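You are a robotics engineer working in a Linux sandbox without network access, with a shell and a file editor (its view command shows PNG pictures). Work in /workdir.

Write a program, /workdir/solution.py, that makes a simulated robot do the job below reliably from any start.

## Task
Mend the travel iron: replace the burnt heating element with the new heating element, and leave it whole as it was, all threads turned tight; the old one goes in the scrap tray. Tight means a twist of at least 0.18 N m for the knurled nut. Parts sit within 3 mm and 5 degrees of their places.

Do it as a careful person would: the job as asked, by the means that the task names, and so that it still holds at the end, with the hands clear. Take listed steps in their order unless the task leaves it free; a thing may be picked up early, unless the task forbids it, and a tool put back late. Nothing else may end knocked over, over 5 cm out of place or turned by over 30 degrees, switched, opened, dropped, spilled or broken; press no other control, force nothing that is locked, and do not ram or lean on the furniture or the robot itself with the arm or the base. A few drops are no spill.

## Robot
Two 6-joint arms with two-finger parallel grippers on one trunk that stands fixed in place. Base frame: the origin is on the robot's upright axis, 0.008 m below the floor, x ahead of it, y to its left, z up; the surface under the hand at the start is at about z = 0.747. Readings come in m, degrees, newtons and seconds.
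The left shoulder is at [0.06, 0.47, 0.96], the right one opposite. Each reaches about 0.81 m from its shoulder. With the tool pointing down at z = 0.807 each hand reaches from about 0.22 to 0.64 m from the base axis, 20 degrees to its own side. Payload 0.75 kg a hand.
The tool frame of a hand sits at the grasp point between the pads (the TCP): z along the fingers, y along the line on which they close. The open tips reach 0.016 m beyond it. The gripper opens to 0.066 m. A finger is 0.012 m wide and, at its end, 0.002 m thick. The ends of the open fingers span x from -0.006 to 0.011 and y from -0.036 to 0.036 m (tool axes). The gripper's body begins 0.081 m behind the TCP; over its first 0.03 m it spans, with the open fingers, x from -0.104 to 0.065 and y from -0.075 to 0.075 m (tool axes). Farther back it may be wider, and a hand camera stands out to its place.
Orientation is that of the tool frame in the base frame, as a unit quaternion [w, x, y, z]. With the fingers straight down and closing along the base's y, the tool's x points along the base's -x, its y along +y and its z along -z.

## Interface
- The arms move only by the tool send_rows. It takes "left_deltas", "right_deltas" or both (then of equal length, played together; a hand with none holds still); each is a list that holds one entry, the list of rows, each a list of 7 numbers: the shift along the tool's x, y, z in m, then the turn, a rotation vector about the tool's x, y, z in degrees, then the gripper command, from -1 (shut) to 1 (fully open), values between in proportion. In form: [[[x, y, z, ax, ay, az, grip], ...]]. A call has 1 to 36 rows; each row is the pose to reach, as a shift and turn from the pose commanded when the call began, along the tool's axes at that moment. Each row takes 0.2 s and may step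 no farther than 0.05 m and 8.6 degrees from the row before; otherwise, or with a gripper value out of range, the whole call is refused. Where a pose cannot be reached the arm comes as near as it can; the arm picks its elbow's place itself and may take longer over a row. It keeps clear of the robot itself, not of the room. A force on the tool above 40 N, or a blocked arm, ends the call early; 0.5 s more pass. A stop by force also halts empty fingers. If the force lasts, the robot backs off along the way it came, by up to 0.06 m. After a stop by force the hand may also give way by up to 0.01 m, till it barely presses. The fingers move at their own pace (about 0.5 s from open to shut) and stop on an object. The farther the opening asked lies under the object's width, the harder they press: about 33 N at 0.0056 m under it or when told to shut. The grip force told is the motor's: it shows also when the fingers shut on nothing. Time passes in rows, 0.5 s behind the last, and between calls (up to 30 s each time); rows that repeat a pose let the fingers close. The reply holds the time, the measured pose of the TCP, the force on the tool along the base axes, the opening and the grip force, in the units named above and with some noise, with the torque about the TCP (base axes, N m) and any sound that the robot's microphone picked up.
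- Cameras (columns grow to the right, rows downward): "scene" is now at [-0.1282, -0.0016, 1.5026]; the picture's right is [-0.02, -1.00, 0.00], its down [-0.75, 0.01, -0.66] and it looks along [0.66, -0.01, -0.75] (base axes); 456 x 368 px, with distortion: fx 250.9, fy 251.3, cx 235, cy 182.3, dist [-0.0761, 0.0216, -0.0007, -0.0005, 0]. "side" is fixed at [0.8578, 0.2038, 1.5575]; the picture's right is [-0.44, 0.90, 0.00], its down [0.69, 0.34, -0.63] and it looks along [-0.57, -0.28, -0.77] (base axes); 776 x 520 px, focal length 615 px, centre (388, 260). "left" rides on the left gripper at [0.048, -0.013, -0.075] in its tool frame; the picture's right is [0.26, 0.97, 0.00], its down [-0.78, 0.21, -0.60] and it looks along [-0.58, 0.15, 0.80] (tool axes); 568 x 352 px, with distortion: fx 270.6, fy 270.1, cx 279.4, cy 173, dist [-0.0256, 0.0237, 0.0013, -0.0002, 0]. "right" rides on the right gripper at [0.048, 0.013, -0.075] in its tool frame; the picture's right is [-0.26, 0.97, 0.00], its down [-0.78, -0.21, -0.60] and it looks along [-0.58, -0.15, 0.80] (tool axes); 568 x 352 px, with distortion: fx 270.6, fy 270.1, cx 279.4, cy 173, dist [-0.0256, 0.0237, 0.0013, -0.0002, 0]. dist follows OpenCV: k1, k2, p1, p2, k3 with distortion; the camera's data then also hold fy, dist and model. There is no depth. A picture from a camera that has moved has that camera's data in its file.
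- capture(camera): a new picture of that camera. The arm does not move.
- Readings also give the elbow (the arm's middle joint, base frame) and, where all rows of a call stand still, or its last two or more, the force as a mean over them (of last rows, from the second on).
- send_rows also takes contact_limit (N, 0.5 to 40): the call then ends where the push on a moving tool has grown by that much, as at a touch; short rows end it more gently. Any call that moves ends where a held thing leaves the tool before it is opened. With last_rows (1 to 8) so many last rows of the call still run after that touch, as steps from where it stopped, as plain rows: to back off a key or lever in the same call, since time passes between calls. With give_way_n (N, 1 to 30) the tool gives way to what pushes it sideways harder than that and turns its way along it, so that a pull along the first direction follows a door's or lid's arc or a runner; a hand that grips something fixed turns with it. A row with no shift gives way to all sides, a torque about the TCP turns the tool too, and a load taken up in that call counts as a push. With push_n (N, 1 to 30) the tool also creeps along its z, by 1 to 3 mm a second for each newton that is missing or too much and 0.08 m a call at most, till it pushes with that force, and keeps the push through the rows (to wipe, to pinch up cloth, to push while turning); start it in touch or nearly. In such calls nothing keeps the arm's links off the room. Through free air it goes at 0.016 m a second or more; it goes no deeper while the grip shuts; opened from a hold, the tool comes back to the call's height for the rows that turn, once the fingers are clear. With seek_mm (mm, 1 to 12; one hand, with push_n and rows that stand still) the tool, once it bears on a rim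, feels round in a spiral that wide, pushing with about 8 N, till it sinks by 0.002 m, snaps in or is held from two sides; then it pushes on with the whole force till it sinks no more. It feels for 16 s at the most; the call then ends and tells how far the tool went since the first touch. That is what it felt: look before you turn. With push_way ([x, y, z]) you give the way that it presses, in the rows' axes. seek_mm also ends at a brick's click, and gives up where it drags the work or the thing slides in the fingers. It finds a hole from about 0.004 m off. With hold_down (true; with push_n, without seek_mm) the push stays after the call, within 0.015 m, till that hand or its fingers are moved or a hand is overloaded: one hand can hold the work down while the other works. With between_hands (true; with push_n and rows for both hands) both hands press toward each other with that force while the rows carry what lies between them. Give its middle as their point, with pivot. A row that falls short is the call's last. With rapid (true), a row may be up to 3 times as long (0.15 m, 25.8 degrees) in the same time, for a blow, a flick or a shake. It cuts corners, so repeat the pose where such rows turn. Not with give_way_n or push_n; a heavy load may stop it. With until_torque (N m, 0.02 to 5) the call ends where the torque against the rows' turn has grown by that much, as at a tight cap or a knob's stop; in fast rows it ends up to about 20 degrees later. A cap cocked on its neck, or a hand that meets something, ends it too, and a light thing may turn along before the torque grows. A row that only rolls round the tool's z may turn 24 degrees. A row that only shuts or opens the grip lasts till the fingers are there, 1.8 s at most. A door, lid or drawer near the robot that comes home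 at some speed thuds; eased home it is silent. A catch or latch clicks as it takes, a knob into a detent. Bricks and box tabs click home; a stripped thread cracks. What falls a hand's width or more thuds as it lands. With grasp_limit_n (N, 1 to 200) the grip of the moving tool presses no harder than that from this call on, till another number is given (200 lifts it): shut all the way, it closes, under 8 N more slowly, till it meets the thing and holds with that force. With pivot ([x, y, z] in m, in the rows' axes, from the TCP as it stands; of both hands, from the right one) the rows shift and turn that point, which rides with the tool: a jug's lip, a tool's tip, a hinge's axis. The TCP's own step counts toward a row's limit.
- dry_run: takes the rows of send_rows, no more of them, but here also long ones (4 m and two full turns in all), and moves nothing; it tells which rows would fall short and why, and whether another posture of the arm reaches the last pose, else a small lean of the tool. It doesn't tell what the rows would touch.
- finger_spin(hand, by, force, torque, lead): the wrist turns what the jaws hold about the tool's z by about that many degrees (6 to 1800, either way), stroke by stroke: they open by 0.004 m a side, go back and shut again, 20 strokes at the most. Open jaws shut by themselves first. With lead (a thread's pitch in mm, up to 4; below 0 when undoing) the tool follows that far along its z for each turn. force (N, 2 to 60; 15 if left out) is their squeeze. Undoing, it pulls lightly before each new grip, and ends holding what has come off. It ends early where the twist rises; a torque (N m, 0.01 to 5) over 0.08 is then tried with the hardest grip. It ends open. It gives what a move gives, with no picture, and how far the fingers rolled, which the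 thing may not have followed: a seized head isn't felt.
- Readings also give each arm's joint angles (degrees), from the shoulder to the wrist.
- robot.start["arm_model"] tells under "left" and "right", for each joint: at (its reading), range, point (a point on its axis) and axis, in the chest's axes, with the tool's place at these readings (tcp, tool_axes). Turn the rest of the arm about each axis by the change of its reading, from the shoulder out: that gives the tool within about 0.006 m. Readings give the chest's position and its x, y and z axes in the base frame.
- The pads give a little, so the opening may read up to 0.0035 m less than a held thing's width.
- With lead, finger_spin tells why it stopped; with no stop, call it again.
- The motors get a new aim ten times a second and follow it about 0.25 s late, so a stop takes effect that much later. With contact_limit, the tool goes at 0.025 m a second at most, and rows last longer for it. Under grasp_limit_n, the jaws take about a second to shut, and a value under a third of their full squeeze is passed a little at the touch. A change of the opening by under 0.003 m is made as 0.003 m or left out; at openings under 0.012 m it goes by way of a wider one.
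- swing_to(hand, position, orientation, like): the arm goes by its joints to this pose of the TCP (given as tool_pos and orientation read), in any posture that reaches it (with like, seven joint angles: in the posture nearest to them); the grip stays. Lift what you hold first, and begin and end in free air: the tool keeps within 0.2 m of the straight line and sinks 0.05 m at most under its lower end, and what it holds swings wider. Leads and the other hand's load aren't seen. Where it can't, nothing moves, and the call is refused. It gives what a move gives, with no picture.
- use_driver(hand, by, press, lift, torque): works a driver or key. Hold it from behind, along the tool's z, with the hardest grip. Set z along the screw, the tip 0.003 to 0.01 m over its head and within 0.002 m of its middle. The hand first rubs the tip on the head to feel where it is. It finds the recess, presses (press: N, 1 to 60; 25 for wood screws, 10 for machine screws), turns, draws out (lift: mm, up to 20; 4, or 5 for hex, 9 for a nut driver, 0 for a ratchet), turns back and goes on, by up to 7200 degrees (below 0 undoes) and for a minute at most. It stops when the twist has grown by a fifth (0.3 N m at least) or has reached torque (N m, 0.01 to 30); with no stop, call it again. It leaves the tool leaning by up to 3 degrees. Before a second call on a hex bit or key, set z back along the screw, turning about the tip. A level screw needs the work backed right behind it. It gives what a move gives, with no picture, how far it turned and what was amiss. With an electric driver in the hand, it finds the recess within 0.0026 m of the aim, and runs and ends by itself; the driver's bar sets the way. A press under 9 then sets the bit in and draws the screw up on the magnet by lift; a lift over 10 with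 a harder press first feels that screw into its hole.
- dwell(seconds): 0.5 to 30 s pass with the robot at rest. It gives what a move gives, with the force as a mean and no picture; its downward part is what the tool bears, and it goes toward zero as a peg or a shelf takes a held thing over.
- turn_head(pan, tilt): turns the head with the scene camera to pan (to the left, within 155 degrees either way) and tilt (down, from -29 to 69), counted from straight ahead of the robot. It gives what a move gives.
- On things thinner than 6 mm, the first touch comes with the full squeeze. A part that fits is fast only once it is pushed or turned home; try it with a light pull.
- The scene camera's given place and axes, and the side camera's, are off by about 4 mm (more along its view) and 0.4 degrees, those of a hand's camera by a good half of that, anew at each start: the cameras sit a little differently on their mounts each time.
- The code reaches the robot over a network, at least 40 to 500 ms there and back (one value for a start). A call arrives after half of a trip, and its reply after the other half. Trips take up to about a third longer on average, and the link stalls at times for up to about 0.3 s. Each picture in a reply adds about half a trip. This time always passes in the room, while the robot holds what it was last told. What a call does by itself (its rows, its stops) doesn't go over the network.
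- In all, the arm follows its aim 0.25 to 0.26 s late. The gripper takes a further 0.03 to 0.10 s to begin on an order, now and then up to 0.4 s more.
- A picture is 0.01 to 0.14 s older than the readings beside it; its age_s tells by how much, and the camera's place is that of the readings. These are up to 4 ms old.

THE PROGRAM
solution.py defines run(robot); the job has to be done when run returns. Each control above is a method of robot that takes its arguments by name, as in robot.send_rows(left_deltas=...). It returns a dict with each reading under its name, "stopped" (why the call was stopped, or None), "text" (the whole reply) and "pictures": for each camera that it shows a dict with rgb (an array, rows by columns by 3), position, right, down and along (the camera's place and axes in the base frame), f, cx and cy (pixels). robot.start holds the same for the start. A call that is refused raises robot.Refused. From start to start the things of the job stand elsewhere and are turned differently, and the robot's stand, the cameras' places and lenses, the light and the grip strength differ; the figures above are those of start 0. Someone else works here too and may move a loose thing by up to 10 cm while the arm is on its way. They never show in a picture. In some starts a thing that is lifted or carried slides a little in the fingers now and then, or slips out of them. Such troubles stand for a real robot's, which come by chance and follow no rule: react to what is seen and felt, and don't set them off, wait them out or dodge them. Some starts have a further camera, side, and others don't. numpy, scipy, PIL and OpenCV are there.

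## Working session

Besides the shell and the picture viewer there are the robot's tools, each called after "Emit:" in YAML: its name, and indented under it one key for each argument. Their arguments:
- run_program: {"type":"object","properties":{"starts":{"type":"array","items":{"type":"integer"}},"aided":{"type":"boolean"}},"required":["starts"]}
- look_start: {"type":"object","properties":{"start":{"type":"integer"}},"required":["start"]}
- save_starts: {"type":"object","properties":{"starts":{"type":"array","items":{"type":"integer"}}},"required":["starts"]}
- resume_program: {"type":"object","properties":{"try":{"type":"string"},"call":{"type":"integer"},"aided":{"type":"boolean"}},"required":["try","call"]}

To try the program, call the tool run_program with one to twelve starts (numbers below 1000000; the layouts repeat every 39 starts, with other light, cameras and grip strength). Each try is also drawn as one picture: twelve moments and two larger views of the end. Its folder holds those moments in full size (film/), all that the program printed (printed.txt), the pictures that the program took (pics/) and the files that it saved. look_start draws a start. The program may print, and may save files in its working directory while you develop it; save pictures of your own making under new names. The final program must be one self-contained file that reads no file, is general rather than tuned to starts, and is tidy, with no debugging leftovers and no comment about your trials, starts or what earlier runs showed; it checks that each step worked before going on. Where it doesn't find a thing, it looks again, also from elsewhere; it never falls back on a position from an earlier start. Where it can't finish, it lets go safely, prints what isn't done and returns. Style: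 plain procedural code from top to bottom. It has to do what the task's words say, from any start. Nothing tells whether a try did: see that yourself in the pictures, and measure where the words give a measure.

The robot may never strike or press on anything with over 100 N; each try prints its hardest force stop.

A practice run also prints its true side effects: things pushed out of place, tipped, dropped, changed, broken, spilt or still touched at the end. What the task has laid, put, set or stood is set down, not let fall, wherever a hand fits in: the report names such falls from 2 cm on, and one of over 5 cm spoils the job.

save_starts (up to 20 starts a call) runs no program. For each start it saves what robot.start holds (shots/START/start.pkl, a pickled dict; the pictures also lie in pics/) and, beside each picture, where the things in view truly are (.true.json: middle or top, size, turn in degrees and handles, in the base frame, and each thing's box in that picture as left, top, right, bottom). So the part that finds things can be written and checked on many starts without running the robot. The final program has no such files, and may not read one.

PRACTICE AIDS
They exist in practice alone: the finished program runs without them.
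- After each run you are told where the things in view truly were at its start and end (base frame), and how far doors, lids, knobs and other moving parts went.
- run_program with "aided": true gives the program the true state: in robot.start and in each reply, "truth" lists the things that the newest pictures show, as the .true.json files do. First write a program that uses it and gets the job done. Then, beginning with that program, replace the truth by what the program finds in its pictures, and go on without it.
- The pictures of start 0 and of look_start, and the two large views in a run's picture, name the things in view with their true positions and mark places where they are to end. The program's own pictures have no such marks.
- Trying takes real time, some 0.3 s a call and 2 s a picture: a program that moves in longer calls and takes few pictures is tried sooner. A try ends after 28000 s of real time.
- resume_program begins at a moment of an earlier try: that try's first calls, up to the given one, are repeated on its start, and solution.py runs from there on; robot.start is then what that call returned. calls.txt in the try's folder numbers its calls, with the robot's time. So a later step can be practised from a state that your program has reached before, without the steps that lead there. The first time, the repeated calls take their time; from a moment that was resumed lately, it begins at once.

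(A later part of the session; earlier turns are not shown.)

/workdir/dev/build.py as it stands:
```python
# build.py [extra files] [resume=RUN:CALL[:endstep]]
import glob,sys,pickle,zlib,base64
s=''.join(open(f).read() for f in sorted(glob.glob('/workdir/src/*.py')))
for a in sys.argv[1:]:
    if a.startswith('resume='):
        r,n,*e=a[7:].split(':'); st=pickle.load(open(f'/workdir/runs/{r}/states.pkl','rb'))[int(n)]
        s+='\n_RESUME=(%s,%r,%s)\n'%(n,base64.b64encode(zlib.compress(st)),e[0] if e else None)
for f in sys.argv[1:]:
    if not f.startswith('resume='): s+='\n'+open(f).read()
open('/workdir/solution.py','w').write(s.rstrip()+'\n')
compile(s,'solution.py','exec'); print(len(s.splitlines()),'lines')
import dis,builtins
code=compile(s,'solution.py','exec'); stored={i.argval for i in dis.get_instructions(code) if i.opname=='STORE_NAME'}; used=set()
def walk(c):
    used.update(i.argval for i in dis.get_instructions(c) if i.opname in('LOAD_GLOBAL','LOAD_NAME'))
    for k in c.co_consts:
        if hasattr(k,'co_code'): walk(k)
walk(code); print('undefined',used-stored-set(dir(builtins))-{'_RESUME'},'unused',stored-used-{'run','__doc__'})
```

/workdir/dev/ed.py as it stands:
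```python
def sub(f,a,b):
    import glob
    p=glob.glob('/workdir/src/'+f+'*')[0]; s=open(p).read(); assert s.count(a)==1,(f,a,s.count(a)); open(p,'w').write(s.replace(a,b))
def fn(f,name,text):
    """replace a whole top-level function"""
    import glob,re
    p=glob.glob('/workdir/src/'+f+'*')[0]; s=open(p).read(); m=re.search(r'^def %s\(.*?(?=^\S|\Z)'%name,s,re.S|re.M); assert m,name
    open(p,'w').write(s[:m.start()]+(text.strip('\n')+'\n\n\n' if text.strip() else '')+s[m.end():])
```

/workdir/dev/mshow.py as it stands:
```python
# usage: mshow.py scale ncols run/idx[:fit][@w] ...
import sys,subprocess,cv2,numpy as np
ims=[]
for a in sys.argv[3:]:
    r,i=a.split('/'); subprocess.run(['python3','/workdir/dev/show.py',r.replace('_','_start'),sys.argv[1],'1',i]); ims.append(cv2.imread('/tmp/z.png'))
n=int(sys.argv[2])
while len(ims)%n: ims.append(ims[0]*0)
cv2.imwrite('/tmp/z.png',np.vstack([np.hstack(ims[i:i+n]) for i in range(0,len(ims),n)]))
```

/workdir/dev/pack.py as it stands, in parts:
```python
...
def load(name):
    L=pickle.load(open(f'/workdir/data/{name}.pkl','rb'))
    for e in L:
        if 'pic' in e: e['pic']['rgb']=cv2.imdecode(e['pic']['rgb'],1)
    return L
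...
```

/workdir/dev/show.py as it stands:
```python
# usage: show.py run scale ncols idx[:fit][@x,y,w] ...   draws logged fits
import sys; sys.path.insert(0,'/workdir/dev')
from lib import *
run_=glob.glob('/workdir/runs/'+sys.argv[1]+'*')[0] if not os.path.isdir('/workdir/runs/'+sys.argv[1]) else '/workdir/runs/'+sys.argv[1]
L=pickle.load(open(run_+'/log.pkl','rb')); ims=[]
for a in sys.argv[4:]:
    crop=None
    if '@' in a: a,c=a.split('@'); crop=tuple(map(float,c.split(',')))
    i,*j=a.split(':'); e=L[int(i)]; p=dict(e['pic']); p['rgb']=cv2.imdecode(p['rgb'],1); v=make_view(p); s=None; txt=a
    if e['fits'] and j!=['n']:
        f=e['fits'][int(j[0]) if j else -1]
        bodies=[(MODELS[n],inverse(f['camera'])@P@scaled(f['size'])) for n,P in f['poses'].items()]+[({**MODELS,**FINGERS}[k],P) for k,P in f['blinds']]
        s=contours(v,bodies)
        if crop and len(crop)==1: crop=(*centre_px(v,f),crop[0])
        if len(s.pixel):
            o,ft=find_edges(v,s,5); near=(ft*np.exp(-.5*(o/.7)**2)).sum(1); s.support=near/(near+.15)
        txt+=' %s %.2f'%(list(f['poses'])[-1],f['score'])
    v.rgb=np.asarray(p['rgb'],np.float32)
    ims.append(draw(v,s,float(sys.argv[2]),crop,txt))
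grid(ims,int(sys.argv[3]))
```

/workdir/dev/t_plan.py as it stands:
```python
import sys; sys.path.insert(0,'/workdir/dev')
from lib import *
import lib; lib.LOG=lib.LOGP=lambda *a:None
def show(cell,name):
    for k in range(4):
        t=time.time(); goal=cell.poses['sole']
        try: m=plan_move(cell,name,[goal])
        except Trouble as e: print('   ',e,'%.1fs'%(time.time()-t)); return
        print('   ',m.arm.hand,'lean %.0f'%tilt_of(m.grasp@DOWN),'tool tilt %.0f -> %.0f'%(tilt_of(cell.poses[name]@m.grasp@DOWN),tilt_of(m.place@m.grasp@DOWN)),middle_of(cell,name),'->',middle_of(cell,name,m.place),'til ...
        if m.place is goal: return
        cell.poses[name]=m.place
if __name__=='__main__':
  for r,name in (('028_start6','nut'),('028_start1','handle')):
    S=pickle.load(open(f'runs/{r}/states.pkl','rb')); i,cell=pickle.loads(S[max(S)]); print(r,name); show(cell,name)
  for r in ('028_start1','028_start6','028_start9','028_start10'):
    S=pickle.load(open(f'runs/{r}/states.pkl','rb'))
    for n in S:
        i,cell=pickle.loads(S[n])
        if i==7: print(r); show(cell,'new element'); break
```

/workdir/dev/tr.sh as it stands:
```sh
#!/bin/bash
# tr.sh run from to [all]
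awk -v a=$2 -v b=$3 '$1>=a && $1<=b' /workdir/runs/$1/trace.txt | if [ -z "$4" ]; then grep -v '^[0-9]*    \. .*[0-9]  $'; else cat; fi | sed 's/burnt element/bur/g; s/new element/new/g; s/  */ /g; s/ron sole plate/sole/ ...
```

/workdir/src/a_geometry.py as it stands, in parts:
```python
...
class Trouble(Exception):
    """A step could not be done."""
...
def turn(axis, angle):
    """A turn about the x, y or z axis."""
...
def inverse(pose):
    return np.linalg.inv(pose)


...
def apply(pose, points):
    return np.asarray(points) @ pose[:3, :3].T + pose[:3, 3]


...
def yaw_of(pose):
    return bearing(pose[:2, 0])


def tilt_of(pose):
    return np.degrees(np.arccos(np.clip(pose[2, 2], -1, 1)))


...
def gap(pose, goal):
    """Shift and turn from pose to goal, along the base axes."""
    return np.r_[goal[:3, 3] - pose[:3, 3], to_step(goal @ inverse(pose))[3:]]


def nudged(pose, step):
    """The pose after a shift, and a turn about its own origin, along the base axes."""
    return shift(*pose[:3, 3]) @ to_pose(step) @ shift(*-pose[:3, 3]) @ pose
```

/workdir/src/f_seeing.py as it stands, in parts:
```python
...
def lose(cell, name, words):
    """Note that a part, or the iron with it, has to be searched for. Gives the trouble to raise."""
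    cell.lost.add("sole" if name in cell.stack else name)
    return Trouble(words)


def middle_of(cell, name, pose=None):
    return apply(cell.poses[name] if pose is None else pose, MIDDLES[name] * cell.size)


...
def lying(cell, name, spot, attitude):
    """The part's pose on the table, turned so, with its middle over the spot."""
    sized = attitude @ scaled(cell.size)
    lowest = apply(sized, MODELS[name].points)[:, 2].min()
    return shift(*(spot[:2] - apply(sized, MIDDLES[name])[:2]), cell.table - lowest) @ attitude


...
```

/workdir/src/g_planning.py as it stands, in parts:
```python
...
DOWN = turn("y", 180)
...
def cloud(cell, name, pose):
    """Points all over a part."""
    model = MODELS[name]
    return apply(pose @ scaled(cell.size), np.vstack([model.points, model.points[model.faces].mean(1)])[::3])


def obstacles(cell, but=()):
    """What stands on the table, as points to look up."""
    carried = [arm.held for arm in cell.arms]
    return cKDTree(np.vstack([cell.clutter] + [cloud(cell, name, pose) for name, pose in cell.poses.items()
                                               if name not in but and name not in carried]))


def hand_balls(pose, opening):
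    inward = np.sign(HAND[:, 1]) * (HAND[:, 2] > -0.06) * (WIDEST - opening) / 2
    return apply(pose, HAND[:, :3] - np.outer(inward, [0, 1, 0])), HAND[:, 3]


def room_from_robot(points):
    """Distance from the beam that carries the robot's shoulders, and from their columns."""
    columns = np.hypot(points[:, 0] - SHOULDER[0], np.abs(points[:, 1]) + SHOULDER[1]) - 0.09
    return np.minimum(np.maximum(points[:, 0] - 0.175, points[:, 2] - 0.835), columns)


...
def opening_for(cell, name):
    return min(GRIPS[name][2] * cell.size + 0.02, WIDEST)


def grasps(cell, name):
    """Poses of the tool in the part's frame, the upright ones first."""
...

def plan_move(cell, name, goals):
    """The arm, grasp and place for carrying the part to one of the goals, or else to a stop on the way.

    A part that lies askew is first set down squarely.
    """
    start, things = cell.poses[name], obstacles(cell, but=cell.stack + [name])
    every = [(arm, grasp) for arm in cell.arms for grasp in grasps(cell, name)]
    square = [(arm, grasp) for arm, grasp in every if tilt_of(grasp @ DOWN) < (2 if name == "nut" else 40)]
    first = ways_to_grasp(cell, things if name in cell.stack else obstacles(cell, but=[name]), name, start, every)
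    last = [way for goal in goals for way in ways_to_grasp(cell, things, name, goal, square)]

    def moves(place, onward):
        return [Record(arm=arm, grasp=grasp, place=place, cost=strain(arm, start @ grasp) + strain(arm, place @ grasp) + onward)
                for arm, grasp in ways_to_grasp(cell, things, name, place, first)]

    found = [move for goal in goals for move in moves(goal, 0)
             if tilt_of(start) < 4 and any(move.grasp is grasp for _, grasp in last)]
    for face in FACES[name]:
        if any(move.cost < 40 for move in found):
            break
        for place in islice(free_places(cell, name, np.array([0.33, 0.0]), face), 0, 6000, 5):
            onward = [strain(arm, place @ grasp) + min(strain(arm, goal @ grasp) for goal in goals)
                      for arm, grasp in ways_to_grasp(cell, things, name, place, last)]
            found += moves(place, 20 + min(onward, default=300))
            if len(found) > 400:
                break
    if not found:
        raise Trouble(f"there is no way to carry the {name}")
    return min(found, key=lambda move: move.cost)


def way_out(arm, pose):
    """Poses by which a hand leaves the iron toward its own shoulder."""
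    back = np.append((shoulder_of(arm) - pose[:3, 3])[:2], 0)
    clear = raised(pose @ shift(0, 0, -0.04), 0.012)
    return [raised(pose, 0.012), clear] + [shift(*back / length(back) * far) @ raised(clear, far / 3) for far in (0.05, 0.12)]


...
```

View /tmp/z.png

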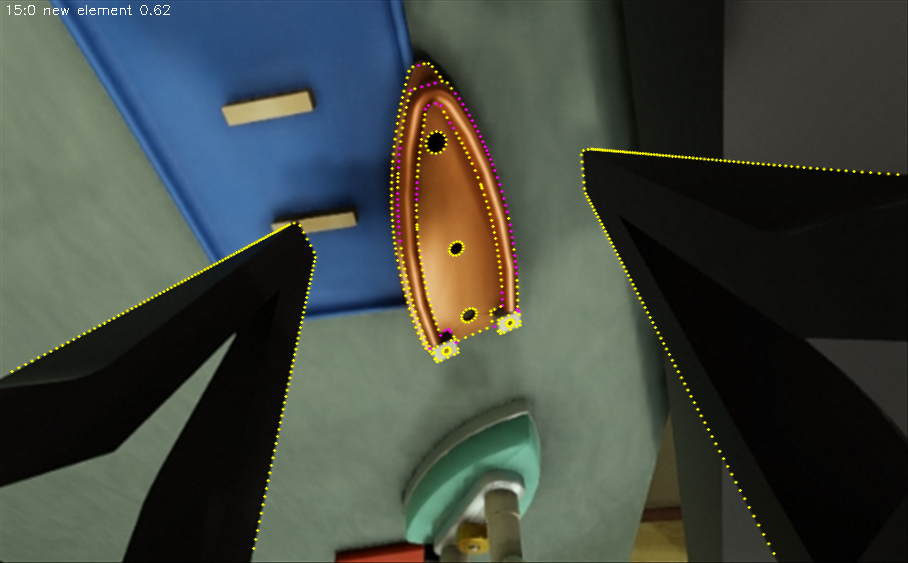

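View /workdir/runs/035_start38/film.png

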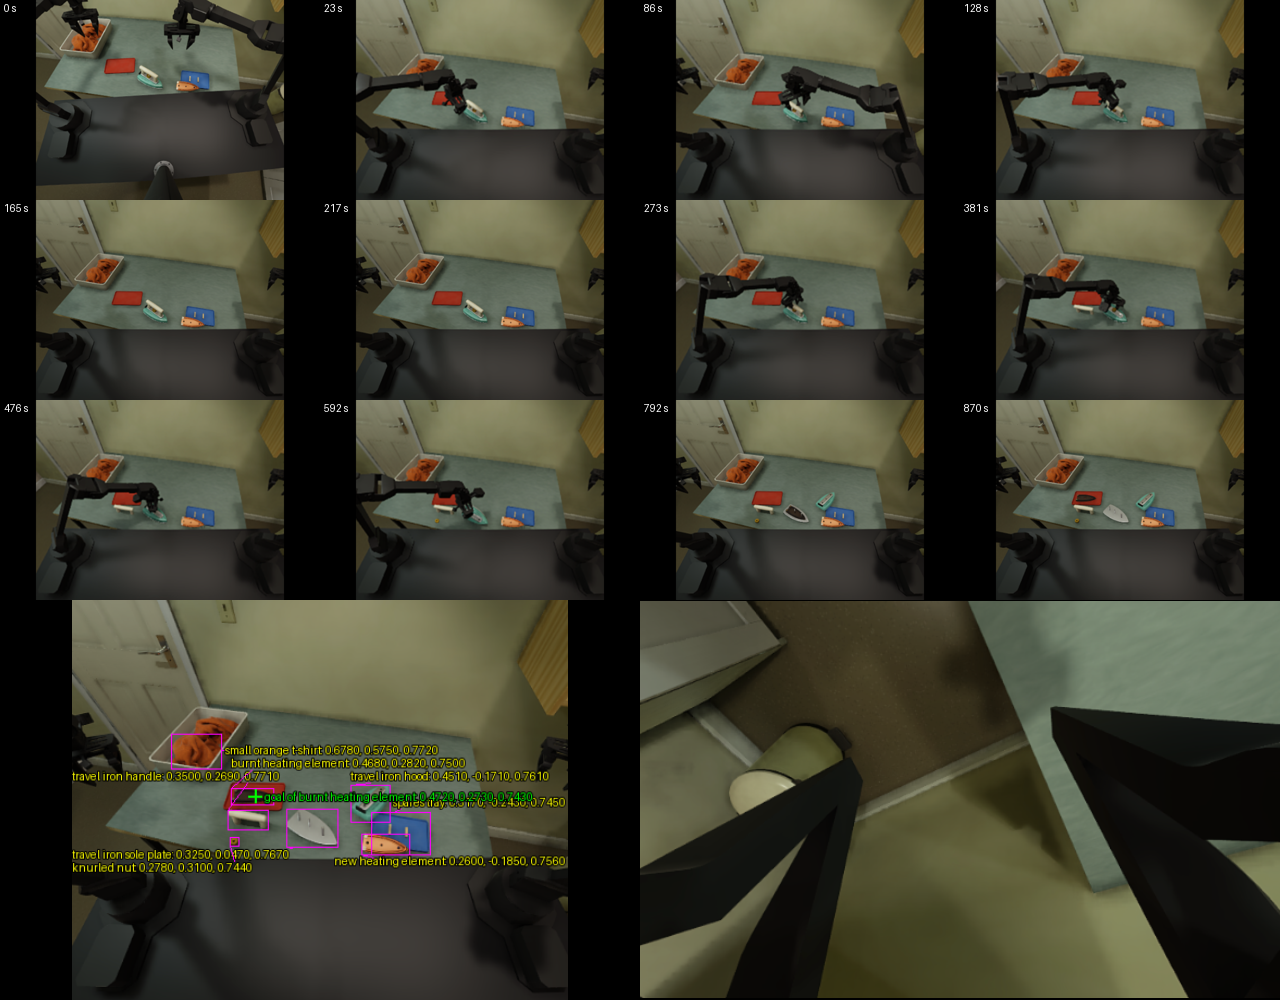

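```bash
cd /workdir && python3 - <<'E'
import json,glob,os
for s in sorted(map(int,os.listdir('shots'))):
    T={}
    for f in glob.glob(f'shots/{s}/pics/*.true.json'):
        for t in json.load(open(f))['things']: T[t['name']]=t
    t=T.get('new heating element')
    if t and (t['tilt']>3 or t['centre'][0]<0.285): print(s,s%39,t['centre'],t['yaw'],t['tilt'])
print(len(os.listdir('shots')))
E
cat src/a_geometry.py | grep -A6 "^def \(nudged\|gap\|yaw_of\|tilt_of\)"; grep -n "element" src/c_models.py
```

```text
3 3 [0.473, -0.186, 0.765] 107.0 10
4 4 [0.41, -0.344, 0.764] 5.0 10
5 5 [0.396, -0.266, 0.757] -51.0 19
6 6 [0.361, -0.243, 0.754] 1.0 10
8 8 [0.402, 0.007, 0.755] 174.0 11
11 11 [0.441, -0.238, 0.747] 50.0 13
23 23 [0.329, -0.198, 0.756] 22.0 14
30 30 [0.244, -0.299, 0.755] 180.0 1
35 35 [0.354, -0.173, 0.766] -145.0 12
37 37 [0.532, -0.242, 0.77] 64.0 16
38 38 [0.26, -0.185, 0.756] -101.0 24
42 3 [0.473, -0.186, 0.765] 107.0 10
43 4 [0.41, -0.344, 0.764] 5.0 10
44 5 [0.396, -0.266, 0.757] -51.0 19
45 6 [0.361, -0.243, 0.754] 1.0 10
50001 3 [0.473, -0.186, 0.765] 107.0 10
50002 4 [0.41, -0.344, 0.764] 5.0 10
50003 5 [0.396, -0.266, 0.757] -51.0 19
59
def yaw_of(pose):
    return bearing(pose[:2, 0])


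def tilt_of(pose):
    return np.degrees(np.arccos(np.clip(pose[2, 2], -1, 1)))


def raised(pose, height):
    return shift(0, 0, height) @ pose

--
def gap(pose, goal):
    """Shift and turn from pose to goal, along the base axes."""
    return np.r_[goal[:3, 3] - pose[:3, 3], to_step(goal @ inverse(pose))[3:]]


def nudged(pose, step):
    """The pose after a shift, and a turn about its own origin, along the base axes."""
    return shift(*pose[:3, 3]) @ to_pose(step) @ shift(*-pose[:3, 3]) @ pose


32:def element_model(metal, ceramic):
55:    "burnt element": element_model("soot", "soot"),
56:    "new element": element_model("copper", "cream"),
```

Emit:
save_starts:
  starts: [77,116,76]

```text
shots/77: start.pkl, pics/000_scene.true.json, pics/000_right.true.json, pics/000_left.true.json, pics/000_side.true.json
shots/116: start.pkl, pics/000_scene.true.json, pics/000_right.true.json, pics/000_left.true.json, pics/000_side.true.json
shots/76: start.pkl, pics/000_scene.true.json, pics/000_right.true.json, pics/000_left.true.json, pics/000_side.true.json
```

```bash
cd /workdir && sed -n 32,60p src/c_models.py; python3 - <<'E'
import sys; sys.path.insert(0,'dev')
from ed import *
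sub('g','def way_out(arm, pose):','''def plan_askew(cell, name, goals):
    """Plan for a tilted part as if it lay flatter, where the hand has no room to lean with it."""
    pose = cell.poses[name]
    for share in (0.5, 0.75, 1):
        attitude = nudged(pose, gap(pose, turn("z", yaw_of(pose))) * np.repeat([1, share], 3))
        flatter = lying(cell, name, middle_of(cell, name), attitude)
        with suppress(Trouble):
            move = plan_move(cell, name, goals, flatter)
            askew = inverse(flatter) @ pose
            return Record(arm=move.arm, grasp=inverse(askew) @ move.grasp, place=move.place @ askew)


def way_out(arm, pose):''')
E
cat > /tmp/p.py <<'E'
import sys; sys.path.insert(0,'/workdir/dev')
from t_plan import *
S=pickle.load(open('runs/035_start38/states.pkl','rb')); i,cell=pickle.loads(S[max(S)])
name='new element'; pose=cell.poses[name]
things=obstacles(cell,but=[name])
print('lowest',cloud(cell,name,pose)[:,2].min()-cell.table)
for share in (.25,.5,.75,1):
  attitude = nudged(pose, gap(pose, turn("z", yaw_of(pose))) * np.repeat([1, share], 3))
  fl = lying(cell, name, middle_of(cell, name), attitude)
  arm=cell.arms[1]; o=[]
  for g in grasps(cell,name)[:10]:
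    p=fl@g; b,r=hand_balls(p,opening_for(cell,name)); e=room_from_robot(b)-r
    w=apply(inverse(p),cloud(cell,name,pose)); w=w[(np.abs(w[:,0]-.004)<.012)&(w[:,2]<.016)]
    o.append('%d:%d(%d) w%.1f'%(tilt_of(g@DOWN),e.min()*1e3,e.argmin(),np.ptp(w[:,1])*1e3/cell.size))
  print(share,o)
E
python3 /tmp/p.py
```

```text
def element_model(metal, ceramic):
    plate = [outline(-57.8, 81.9, 29.5, z, -28.5, 2.57, 0.089, 3.5, 2.6) for z in (12.1, 15.6)]
    rim = tube(outline(-47.6, 72.2, 24.2, 19.4, -21.4, 2.4, 0.063, 5, 0)[1:-1], 4.1)
    blocks = [(ceramic, [rounded_box(-57.3, -46.6, y - 6.4, y + 6.4, 0.5, z, 2) for z in (15.6, 24.4)], 1)
              for y in (-19.1, 19.1)]
    contacts = [("brass", lathe(-51.9, y, [(2.1, 24.4), (2.1, 25.5)], 10)) for y in (-19.1, 19.1)]
    return mesh((metal, plate), (metal, rim), *blocks, *contacts, *holes(15.6, 4.6, 3.8))


def finger_model(side):
    wedge = np.array([[(28.4, 7.3, -65.6), (28.4, 28.5, -65.6), (-28.1, 28.5, -65.6), (-28.1, 7.3, -65.6)],
                      [(9.4, 0.1, 16), (9.4, 2.1, 16), (-0.4, 2.1, 16), (-0.4, 0.1, 16)]])
    hub = lathe(-44, 0, [(20, 9), (20, 45)], 12)[..., [1, 2, 0]]
    return mesh(*[("black", (rings * [1, side, 1])[:, ::side]) for rings in (wedge, hub)])


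# All parts share one frame, in which they sit assembled: origin under the stud, x to the nose, z up.
MODELS = {
    "sole": mesh(("steel", [iron_outline(-72.8, 106.8, 44.8, 0), iron_outline(-73, 107, 45, 10.5),
                            iron_outline(-71.5, 105.5, 43.5, 12)], 1),
                 ("steel", lathe(0, 0, [(3.05, 11), (3.05, 55.5), (2, 57)], 12), 2),
                 *[("steel", lathe(x, 0, [(4.1, 11), (4.1, 54.1), (2.3, 55.9)], 12), 2)
                   for x in (REAR_PIN, FRONT_PIN)]),
    "burnt element": element_model("soot", "soot"),
    "new element": element_model("copper", "cream"),
    "hood": mesh(("teal", [iron_outline(-71.5, 105.5, 43.5, 12.1), iron_outline(-70.6, 102.5, 41.6, 28.1),
                           iron_outline(-69.7, 96.1, 40.6, 30)]),
                 ("steel", [rounded_box(-60.6 + c, 69.8 - c, c - 16, 16 - c, 14.2 - c, z, 6)
                            for c, z in ((0, 40.1), (0, 40.8), (0.9, 41.7))]),
lowest -0.001017255844471987
0.25 ['1:-19(8) w56.1', '1:-19(7) w56.1', '10:-22(8) w56.1', '13:-21(7) w56.1', '13:-21(8) w56.1', '10:-22(7) w56.1', '22:-30(8) w56.1', '25:-29(7) w56.1', '25:-16(8) w56.1', '22:-15(7) w56.1']
0.5 ['1:-14(8) w56.0', '1:-14(7) w56.0', '10:-18(8) w55.5', '13:-17(7) w55.5', '13:-13(8) w56.0', '10:-12(7) w56.0', '22:-25(8) w55.5', '25:-25(7) w55.5', '25:-7(8) w56.0', '22:-6(7) w56.0']
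0.75 ['1:-7(8) w55.5', '1:-7(7) w55.5', '10:-12(8) w54.7', '13:-11(7) w54.7', '13:-2(8) w55.5', '10:-2(7) w55.5', '22:-15(8) w54.1', '25:-15(7) w54.1', '25:2(8) w55.5', '22:3(7) w55.5']
1 ['1:3(8) w54.5', '1:4(7) w54.5', '10:0(8) w53.5', '13:0(7) w53.5', '13:8(8) w54.5', '10:9(7) w54.5', '22:-5(8) w52.0', '25:-4(7) w52.0', '25:13(5) w54.5', '22:13(7) w54.5']
```

```bash
cd /workdir && python3 - <<'E'
import sys; sys.path.insert(0,'dev')
from ed import *
fn('g','plan_askew','')
sub('g','''def plan_move(cell, name, goals):
    """The arm, grasp and place for carrying the part to one of the goals, or else to a stop on the way.

    A part that lies askew is first set down squarely.
    """
    start, things = cell.poses[name], obstacles(cell, but=cell.stack + [name])
''','''def best_move(cell, name, start, goals):
    """The arm, grasp and place for carrying the part to one of the goals, or else to a stop on the way.

    A part that lies askew is first set down on bare table.
    """
    things = obstacles(cell, but=cell.stack + [name])
''')
sub('g','if tilt_of(start) < 4 and any','if tilt_of(cell.poses[name]) < 4 and any')
sub('g','''        if any(move.cost < 40 for move in found):''','''        if not first or any(move.cost < 40 for move in found):''')
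sub('g','''    if not found:
        raise Trouble(f"there is no way to carry the {name}")
    return min(found, key=lambda move: move.cost)
''','''    return min(found, key=lambda move: move.cost, default=None)


def plan_move(cell, name, goals):
    """The next move for the part. Where the hand has no room to lean with it, it is taken as if it lay flat."""
    pose = cell.poses[name]
    move = best_move(cell, name, pose, goals)
    if move is None and 4 < tilt_of(pose) < 35:
        flat = lying(cell, name, middle_of(cell, name), turn("z", yaw_of(pose)))
        move = best_move(cell, name, flat, goals)
        if move:
            move.grasp, move.place = inverse(pose) @ flat @ move.grasp, move.place @ inverse(flat) @ pose
    if move is None:
        raise lose(cell, name, f"there is no way to carry the {name}")
    return move
''')
E
cat > /tmp/p.py <<'E'
import sys; sys.path.insert(0,'/workdir/dev')
from t_plan import *
S=pickle.load(open('runs/035_start38/states.pkl','rb')); i,cell=pickle.loads(S[max(S)])
m=plan_move(cell,'new element',[cell.poses['sole']]); print(m.arm.hand,tilt_of(cell.poses['new element']@m.grasp@DOWN),tilt_of(m.place@m.grasp@DOWN),middle_of(cell,'new element',m.place),tilt_of(m.place))
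E
python3 /tmp/p.py; python3 dev/build.py dev/trace.py; grep "TROUBLE\|STOP" runs/035_start30/trace.txt | cut -c1-200; grep -c . runs/035_start37/trace.txt; grep "STEP\|TROUB\|take_hold\|entered" runs/035_start37/trace.txt | cut -c1-100
```

```text
right 1.0620000000008456 1.0620000000008456 [ 0.465 -0.33   0.756] 23.566488156726447
1678 lines
undefined set() unused set()
355 TROUBLE the right arm can't get to [ 0.4 -0.1  0.8]
384    . send_ r t960 [ 549.4 -269.   775.4] q5 -80.6 F [-6.0, -1.9, -0.7] Mz 0.01 op0.0 25.3 STOP stopped in row 8 (right hand): the held thing left the tool; the commanded pose is now the measured o
384 TROUBLE stopped in row 8 (right hand): the held thing left the tool; the commanded pose is now the measured one
561    . send_ r t1365 [ 417.5 -124.5  795.3] q5 75.6 F [0.4, 0.3, 3.5] Mz -0.04 op25.1 27.3 STOP stopped in row 29 (right hand): the torque grew by the amount asked; the commanded pose is now the mea
641    . send_ r t1535 [ 413.2 -124.1  796.1] q5 -117.3 F [3.7, 3.3, 2.6] Mz -0.18 op26.6 32.0 STOP stopped in row 5 (right hand): the torque grew by the amount asked; the commanded pose is now the me
1351
0 STEP 0 search sole
13 STEP 1 calibrate sole
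79 STEP 2 survey new element
95 STEP 3 take_off handle
95 take_hold  right handle 
138 STEP 4 take_off nut
225 STEP 5 take_off hood
225 take_hold  right hood 
253 STEP 6 scrap burnt element
261 take_hold  right burnt element 
289 take_hold  left burnt element 
319 STEP 7 put_on new element
319 take_hold  right new element 
346 take_hold  left new element 
382 take_hold  right new element 
407 entered new element 0 43.4 [-0.3 -1.2 33.9 -0.1 -0.1 -0.2]
416 STEP 8 put_on hood
416 take_hold  right hood 
449 take_hold  right hood 
473 entered hood 0 27.9 [ 1.   1.7 25.8  0.1 -0.3  0.2]
484 entered hood 1 27.9 [ 1.8  2.  27.8 -0.  -0.3  0.4]
493 entered hood 2 27.9 [-1.1 -0.8 20.9  0.1 -0.2  0.2]
502 STEP 9 put_on nut
506 take_hold  right nut 
537 entered nut 0 14.5 [-0.6 -0.4  5.1 -0.3  0.1  0.1]
543 STEP 10 tighten nut
751 STEP 11 put_on handle
755 take_hold  right handle 
780 entered handle 0 13.0 [-1.6 -2.4  0.6 -0.8  0.4  0.3]
```

```bash
cd /workdir && dev/tr.sh 035_start37 543 751 all | grep "on pins\|STOP\|CASE" | cut -c1-100; echo; dev/tr.sh 035_start37 543 751 all | awk '/CASE/{f=1;printf "\n"} /on pins/{f=0} f&&/Mz/{for(i=1;i<=NF;i++) if($i=="Mz") printf "%s ",$(i+1)}  f&&/true knurled/{printf "(%s) ",$8}'; echo; dev/tr.sh 035_start30 350 356 all | cut -c1-140; dev/tr.sh 035_start30 372 384 all | grep -v "fit"| cut -c1-140
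```

```text
543 on pins nut 3.5628602379740304
551 on pins nut 3.893326255969942
561 on pins nut 3.7940113291186073
565 . r t1165 [477.2 -65.6 808.7] q5 -120.5 F [-4.7, -3.8, -0.2] Mz -0.07 op23.8 32.3 STOP stopped i
571 on pins nut 3.672055306251254
581 on pins nut 2.9892020684086917
585 . r t1204 [484.2 -68.8 808.4] q5 64.1 F [-9.0, -8.3, -0.9] Mz -0.03 op23.6 33.4 STOP stopped in 
590 on pins nut 2.5751003070266787
593 CASE wring
622 on pins nut 2.566423339911861
632 on pins nut 1.6770995696725466
638 . r t1283 [483.5 -70.6 808.6] q5 104.4 F [-4.7, -4.1, -0.1] Mz -0.05 op23.6 33.2 STOP stopped in
643 on pins nut 0.19704558140176687
646 CASE wring
675 on pins nut 0.1729888143241487
679 . r t1338 [484. -68.5 808.5] q5 29.9 F [-9.7, -8.9, -1.1] Mz -0.07 op22.4 32.9 STOP stopped in r
684 on pins nut -0.10527374275082213
687 CASE wring
716 on pins nut -0.27505201228417153
720 . r t1386 [480.5 -68.2 810.7] q5 -128.8 F [-6.4, -5.4, 0.7] Mz -0.16 op22.4 32.8 STOP stopped in
725 on pins nut -0.16298049912089052
728 CASE wring


-0.03 0.08 (-102.0) 0.06 (-104.0) 0.04 (-106.0) 0.04 (-108.0) 0.07 (-110.0) 0.08 (-112.0) 0.06 (-114.0) 0.08 (-116.0) 0.07 (-118.0) 0.06 (-120.0) 0.08 (-122.0) 0.08 (-123.0) 0.04 (-125.0) 0.02 (-128.0) 0.01 (-130.0) 0.03 (-131.0) 0.07 (-133.0) 0.1 (-135.0) 0.07 (-137.0) 0.05 (-139.0) 0.02 (-141.0) 0.11 (-143.0) 0.0 0.01 -0.02 -0.01 0.03 
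-0.02 0.05 (18.0) 0.07 (17.0) 0.07 (14.0) 0.06 (13.0) 0.07 (11.0) 0.05 (9.0) 0.03 (7.0) 0.05 (5.0) 0.03 (3.0) 0.04 (1.0) 0.04 (-1.0) 0.02 (-3.0) 0.05 (-5.0) 0.05 (-7.0) 0.05 (-9.0) 0.09 (-10.0) 0.05 (-13.0) 0.06 (-15.0) 0.02 (-16.0) 0.05 (-18.0) 0.04 (-20.0) 0.09 (-22.0) 0.04 0.02 0.0 0.0 0.03 
-0.01 0.07 (168.0) 0.03 (166.0) 0.04 (164.0) 0.02 (162.0) 0.05 (160.0) 0.03 (158.0) 0.07 (156.0) 0.07 (154.0) 0.06 (153.0) 0.06 (150.0) 0.05 (148.0) 0.05 (146.0) 0.04 (145.0) 0.08 (143.0) 0.05 (141.0) 0.08 (139.0) 0.02 (137.0) 0.07 (135.0) 0.06 (133.0) 0.09 (131.0) -0.01 (128.0) 0.07 (126.0) -0.04 -0.02 0.0 -0.02 0.0 
0.02 0.18 (103.0) 0.19 (103.0) 0.22 (103.0) 0.14 (103.0) 0.14 (103.0) 0.17 (103.0) 0.16 (102.0) 0.31 (102.0) 0.08 (102.0) 0.15 (102.0) 0.15 (102.0) 0.21 (102.0) 0.33 (102.0) 0.46 (101.0) 0.46 (99.0) 0.11 0.03 0.01 -0.01 0.01 0.07 0.01 
350 fit 50 new 0.24 [ 2.5 2.7 -1.1 0. -0.1 -0.4] tilt0.3 ERR [4.8 6.3 5.4] 0 t18
350 fit 50 new 0.64 [-0.1 -0.5 -2.8 14.5 -9.9 -0.1] tilt17.7 ERR [2.1 3.1 3.7] 0 t18
351 . r t886 [ 409.9 -129.9 812.4] q5 -11.4 F [-3.6, -5.0, 1.3] Mz -0.02 op59.4 31.6 
352 . r t888 [ 409.3 -129.7 811.5] q5 -11.5 F [-11.0, -13.8, 0.8] Mz 0.04 op59.4 31.3 
353 . r t891 [ 409.3 -129.1 812.9] q5 -11.9 F [-13.4, -14.6, 0.1] Mz 0.02 op59.4 31.7 
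354 . r t894 [ 409.3 -128.4 814.8] q5 -11.5 F [-1.7, -2.4, 1.0] Mz -0.02 op59.4 31.8 
355 . r t897 [ 409.2 -129.4 813. ] q5 -11.6 F [-6.3, -6.3, 0.7] Mz -0.02 op59.4 31.3 
355 TROUBLE the right arm can't get to [ 0.4 -0.1 0.8]
355 recover 
355 park right
355 set_down right 
356 . swing r t898 [ 409.2 -129.3 810.4] q5 -11.6 F [10.8, 12.8, -3.7] Mz -0.03 op59.4 31.3 
372 . swing r t937 [ 553.6 -297.6 801.6] q5 -84.1 F [2.1, 0.2, 2.9] Mz 0.03 op66.0 0.0 
374 . r t940 [ 548.7 -268.9 775.5] q5 -80.8 F [-11.0, -4.2, 2.8] Mz -0.03 op66.0 0.0 
375 . r t942 [ 550.5 -268.4 765.5] q5 -80.7 F [2.7, 0.6, 2.5] Mz 0.04 op66.0 0.1 
376 . r t945 [ 547.2 -268.2 762.3] q5 -81.3 F [-3.9, -2.2, 2.9] Mz 0.02 op66.0 0.1 
377 . r t947 [ 549.8 -268.3 765.2] q5 -80.8 F [1.2, 1.7, 2.5] Mz 0.04 op66.0 0.0 
377 home_in miss [-0.5 -0.1 -0.9 0.1 0.1 0.1] trim [ 0.2 -0.1 0.2 0.1 -0.1 -0.1] q [ 22.6 49.9 68.6 -0.8 62.1 -80.8]
378 . r t949 [ 549.8 -268.1 761.8] q5 -80.8 F [2.0, 0.8, 2.8] Mz 0.0 op66.0 0.0 
379 . r t950 [ 549.6 -268.2 757.7] q5 -80.8 F [1.4, 0.4, 3.2] Mz -0.01 op66.0 0.0 
380 . r t952 [ 549.9 -268.1 754.5] q5 -80.8 F [2.0, 0.7, 3.6] Mz 0.03 op66.0 0.0 
381 . r t954 [ 548.9 -268.4 750.4] q5 -80.8 F [-1.9, -1.2, 3.7] Mz -0.04 op66.0 0.2 
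382 . r t955 [ 549.3 -268.3 750.2] q5 -81.0 F [-6.6, -3.2, 8.9] Mz -0.06 op66.0 0.0 
383 . r t957 [ 550.2 -268.2 750.2] q5 -81.0 F [0.2, 0.7, 11.8] Mz -0.03 op59.2 31.7 
383 lift right new
384 . r t960 [ 549.4 -269. 775.4] q5 -80.6 F [-6.0, -1.9, -0.7] Mz 0.01 op0.0 25.3 STOP stopped in row 8 (right hand): the held thing left t
384 TROUBLE stopped in row 8 (right hand): the held thing left the tool; the commanded pose is now the measured one
384 recover 
```

```bash
cd /workdir && dev/tr.sh 035_start30 340 350 all | cut -c1-140; sed -n '349,354p' runs/035_start30/calls.txt | cut -c1-330; python3 dev/mshow.py 1.2 2 035_30/49:1 035_30/50:1
```

```text
340 . r t865 [ 251.8 -300.9 767.6] q5 26.6 F [0.4, 1.0, 4.0] Mz 0.09 op66.0 0.0 
341 . r t866 [ 251.7 -300.7 766.1] q5 26.5 F [0.4, -0.1, 5.2] Mz 0.07 op66.0 0.1 
342 . r t868 [ 251.7 -300.9 763.7] q5 26.4 F [0.2, 0.5, 4.8] Mz 0.09 op66.0 0.1 
343 . r t869 [ 251.9 -301. 762.4] q5 26.3 F [0.5, 0.4, 3.5] Mz 0.07 op66.0 0.0 
344 . r t870 [ 251.6 -301.2 760.8] q5 26.3 F [0.3, 0.8, 3.6] Mz 0.07 op66.0 0.0 
345 . r t872 [ 251.9 -301.4 760.7] q5 26.2 F [1.9, -1.3, 13.3] Mz 0.12 op59.4 31.7 
345 lift right new
346 . r t875 [ 251.7 -302.1 788.1] q5 27.5 F [-0.1, -0.1, -10.0] Mz -0.09 op59.4 31.9 
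347 fit 49 new 0.40 [ 3.6 -0. -0.8 -0.4 -0.4 -1.7] tilt2.0 ERR [7.9 5.1 3.2] -2 t5
347 fit 49 new 0.65 [ 0.6 -0. -1.6 0.5 -5.9 0. ] tilt4.2 ERR [4.9 5.1 2.3] 0 t5
348 . r t881 [ 410.6 -130.4 827.1] q5 -10.7 F [-1.4, -3.2, 1.1] Mz -0.03 op59.4 31.9 
349 . swing r t882 [ 410.9 -130.1 827. ] q5 -10.7 F [-0.3, -0.1, 0.9] Mz -0.06 op59.4 31.8 
350 fit 50 new 0.24 [ 2.5 2.7 -1.1 0. -0.1 -0.4] tilt0.3 ERR [4.8 6.3 5.4] 0 t18
350 fit 50 new 0.64 [-0.1 -0.5 -2.8 14.5 -9.9 -0.1] tilt17.7 ERR [2.1 3.1 3.7] 0 t18
349 882.2 s swing_to
350 882.6 s capture
351 886.0 s send_rows
352 888.5 s send_rows
353 891.1 s send_rows
354 893.8 s send_rows
```

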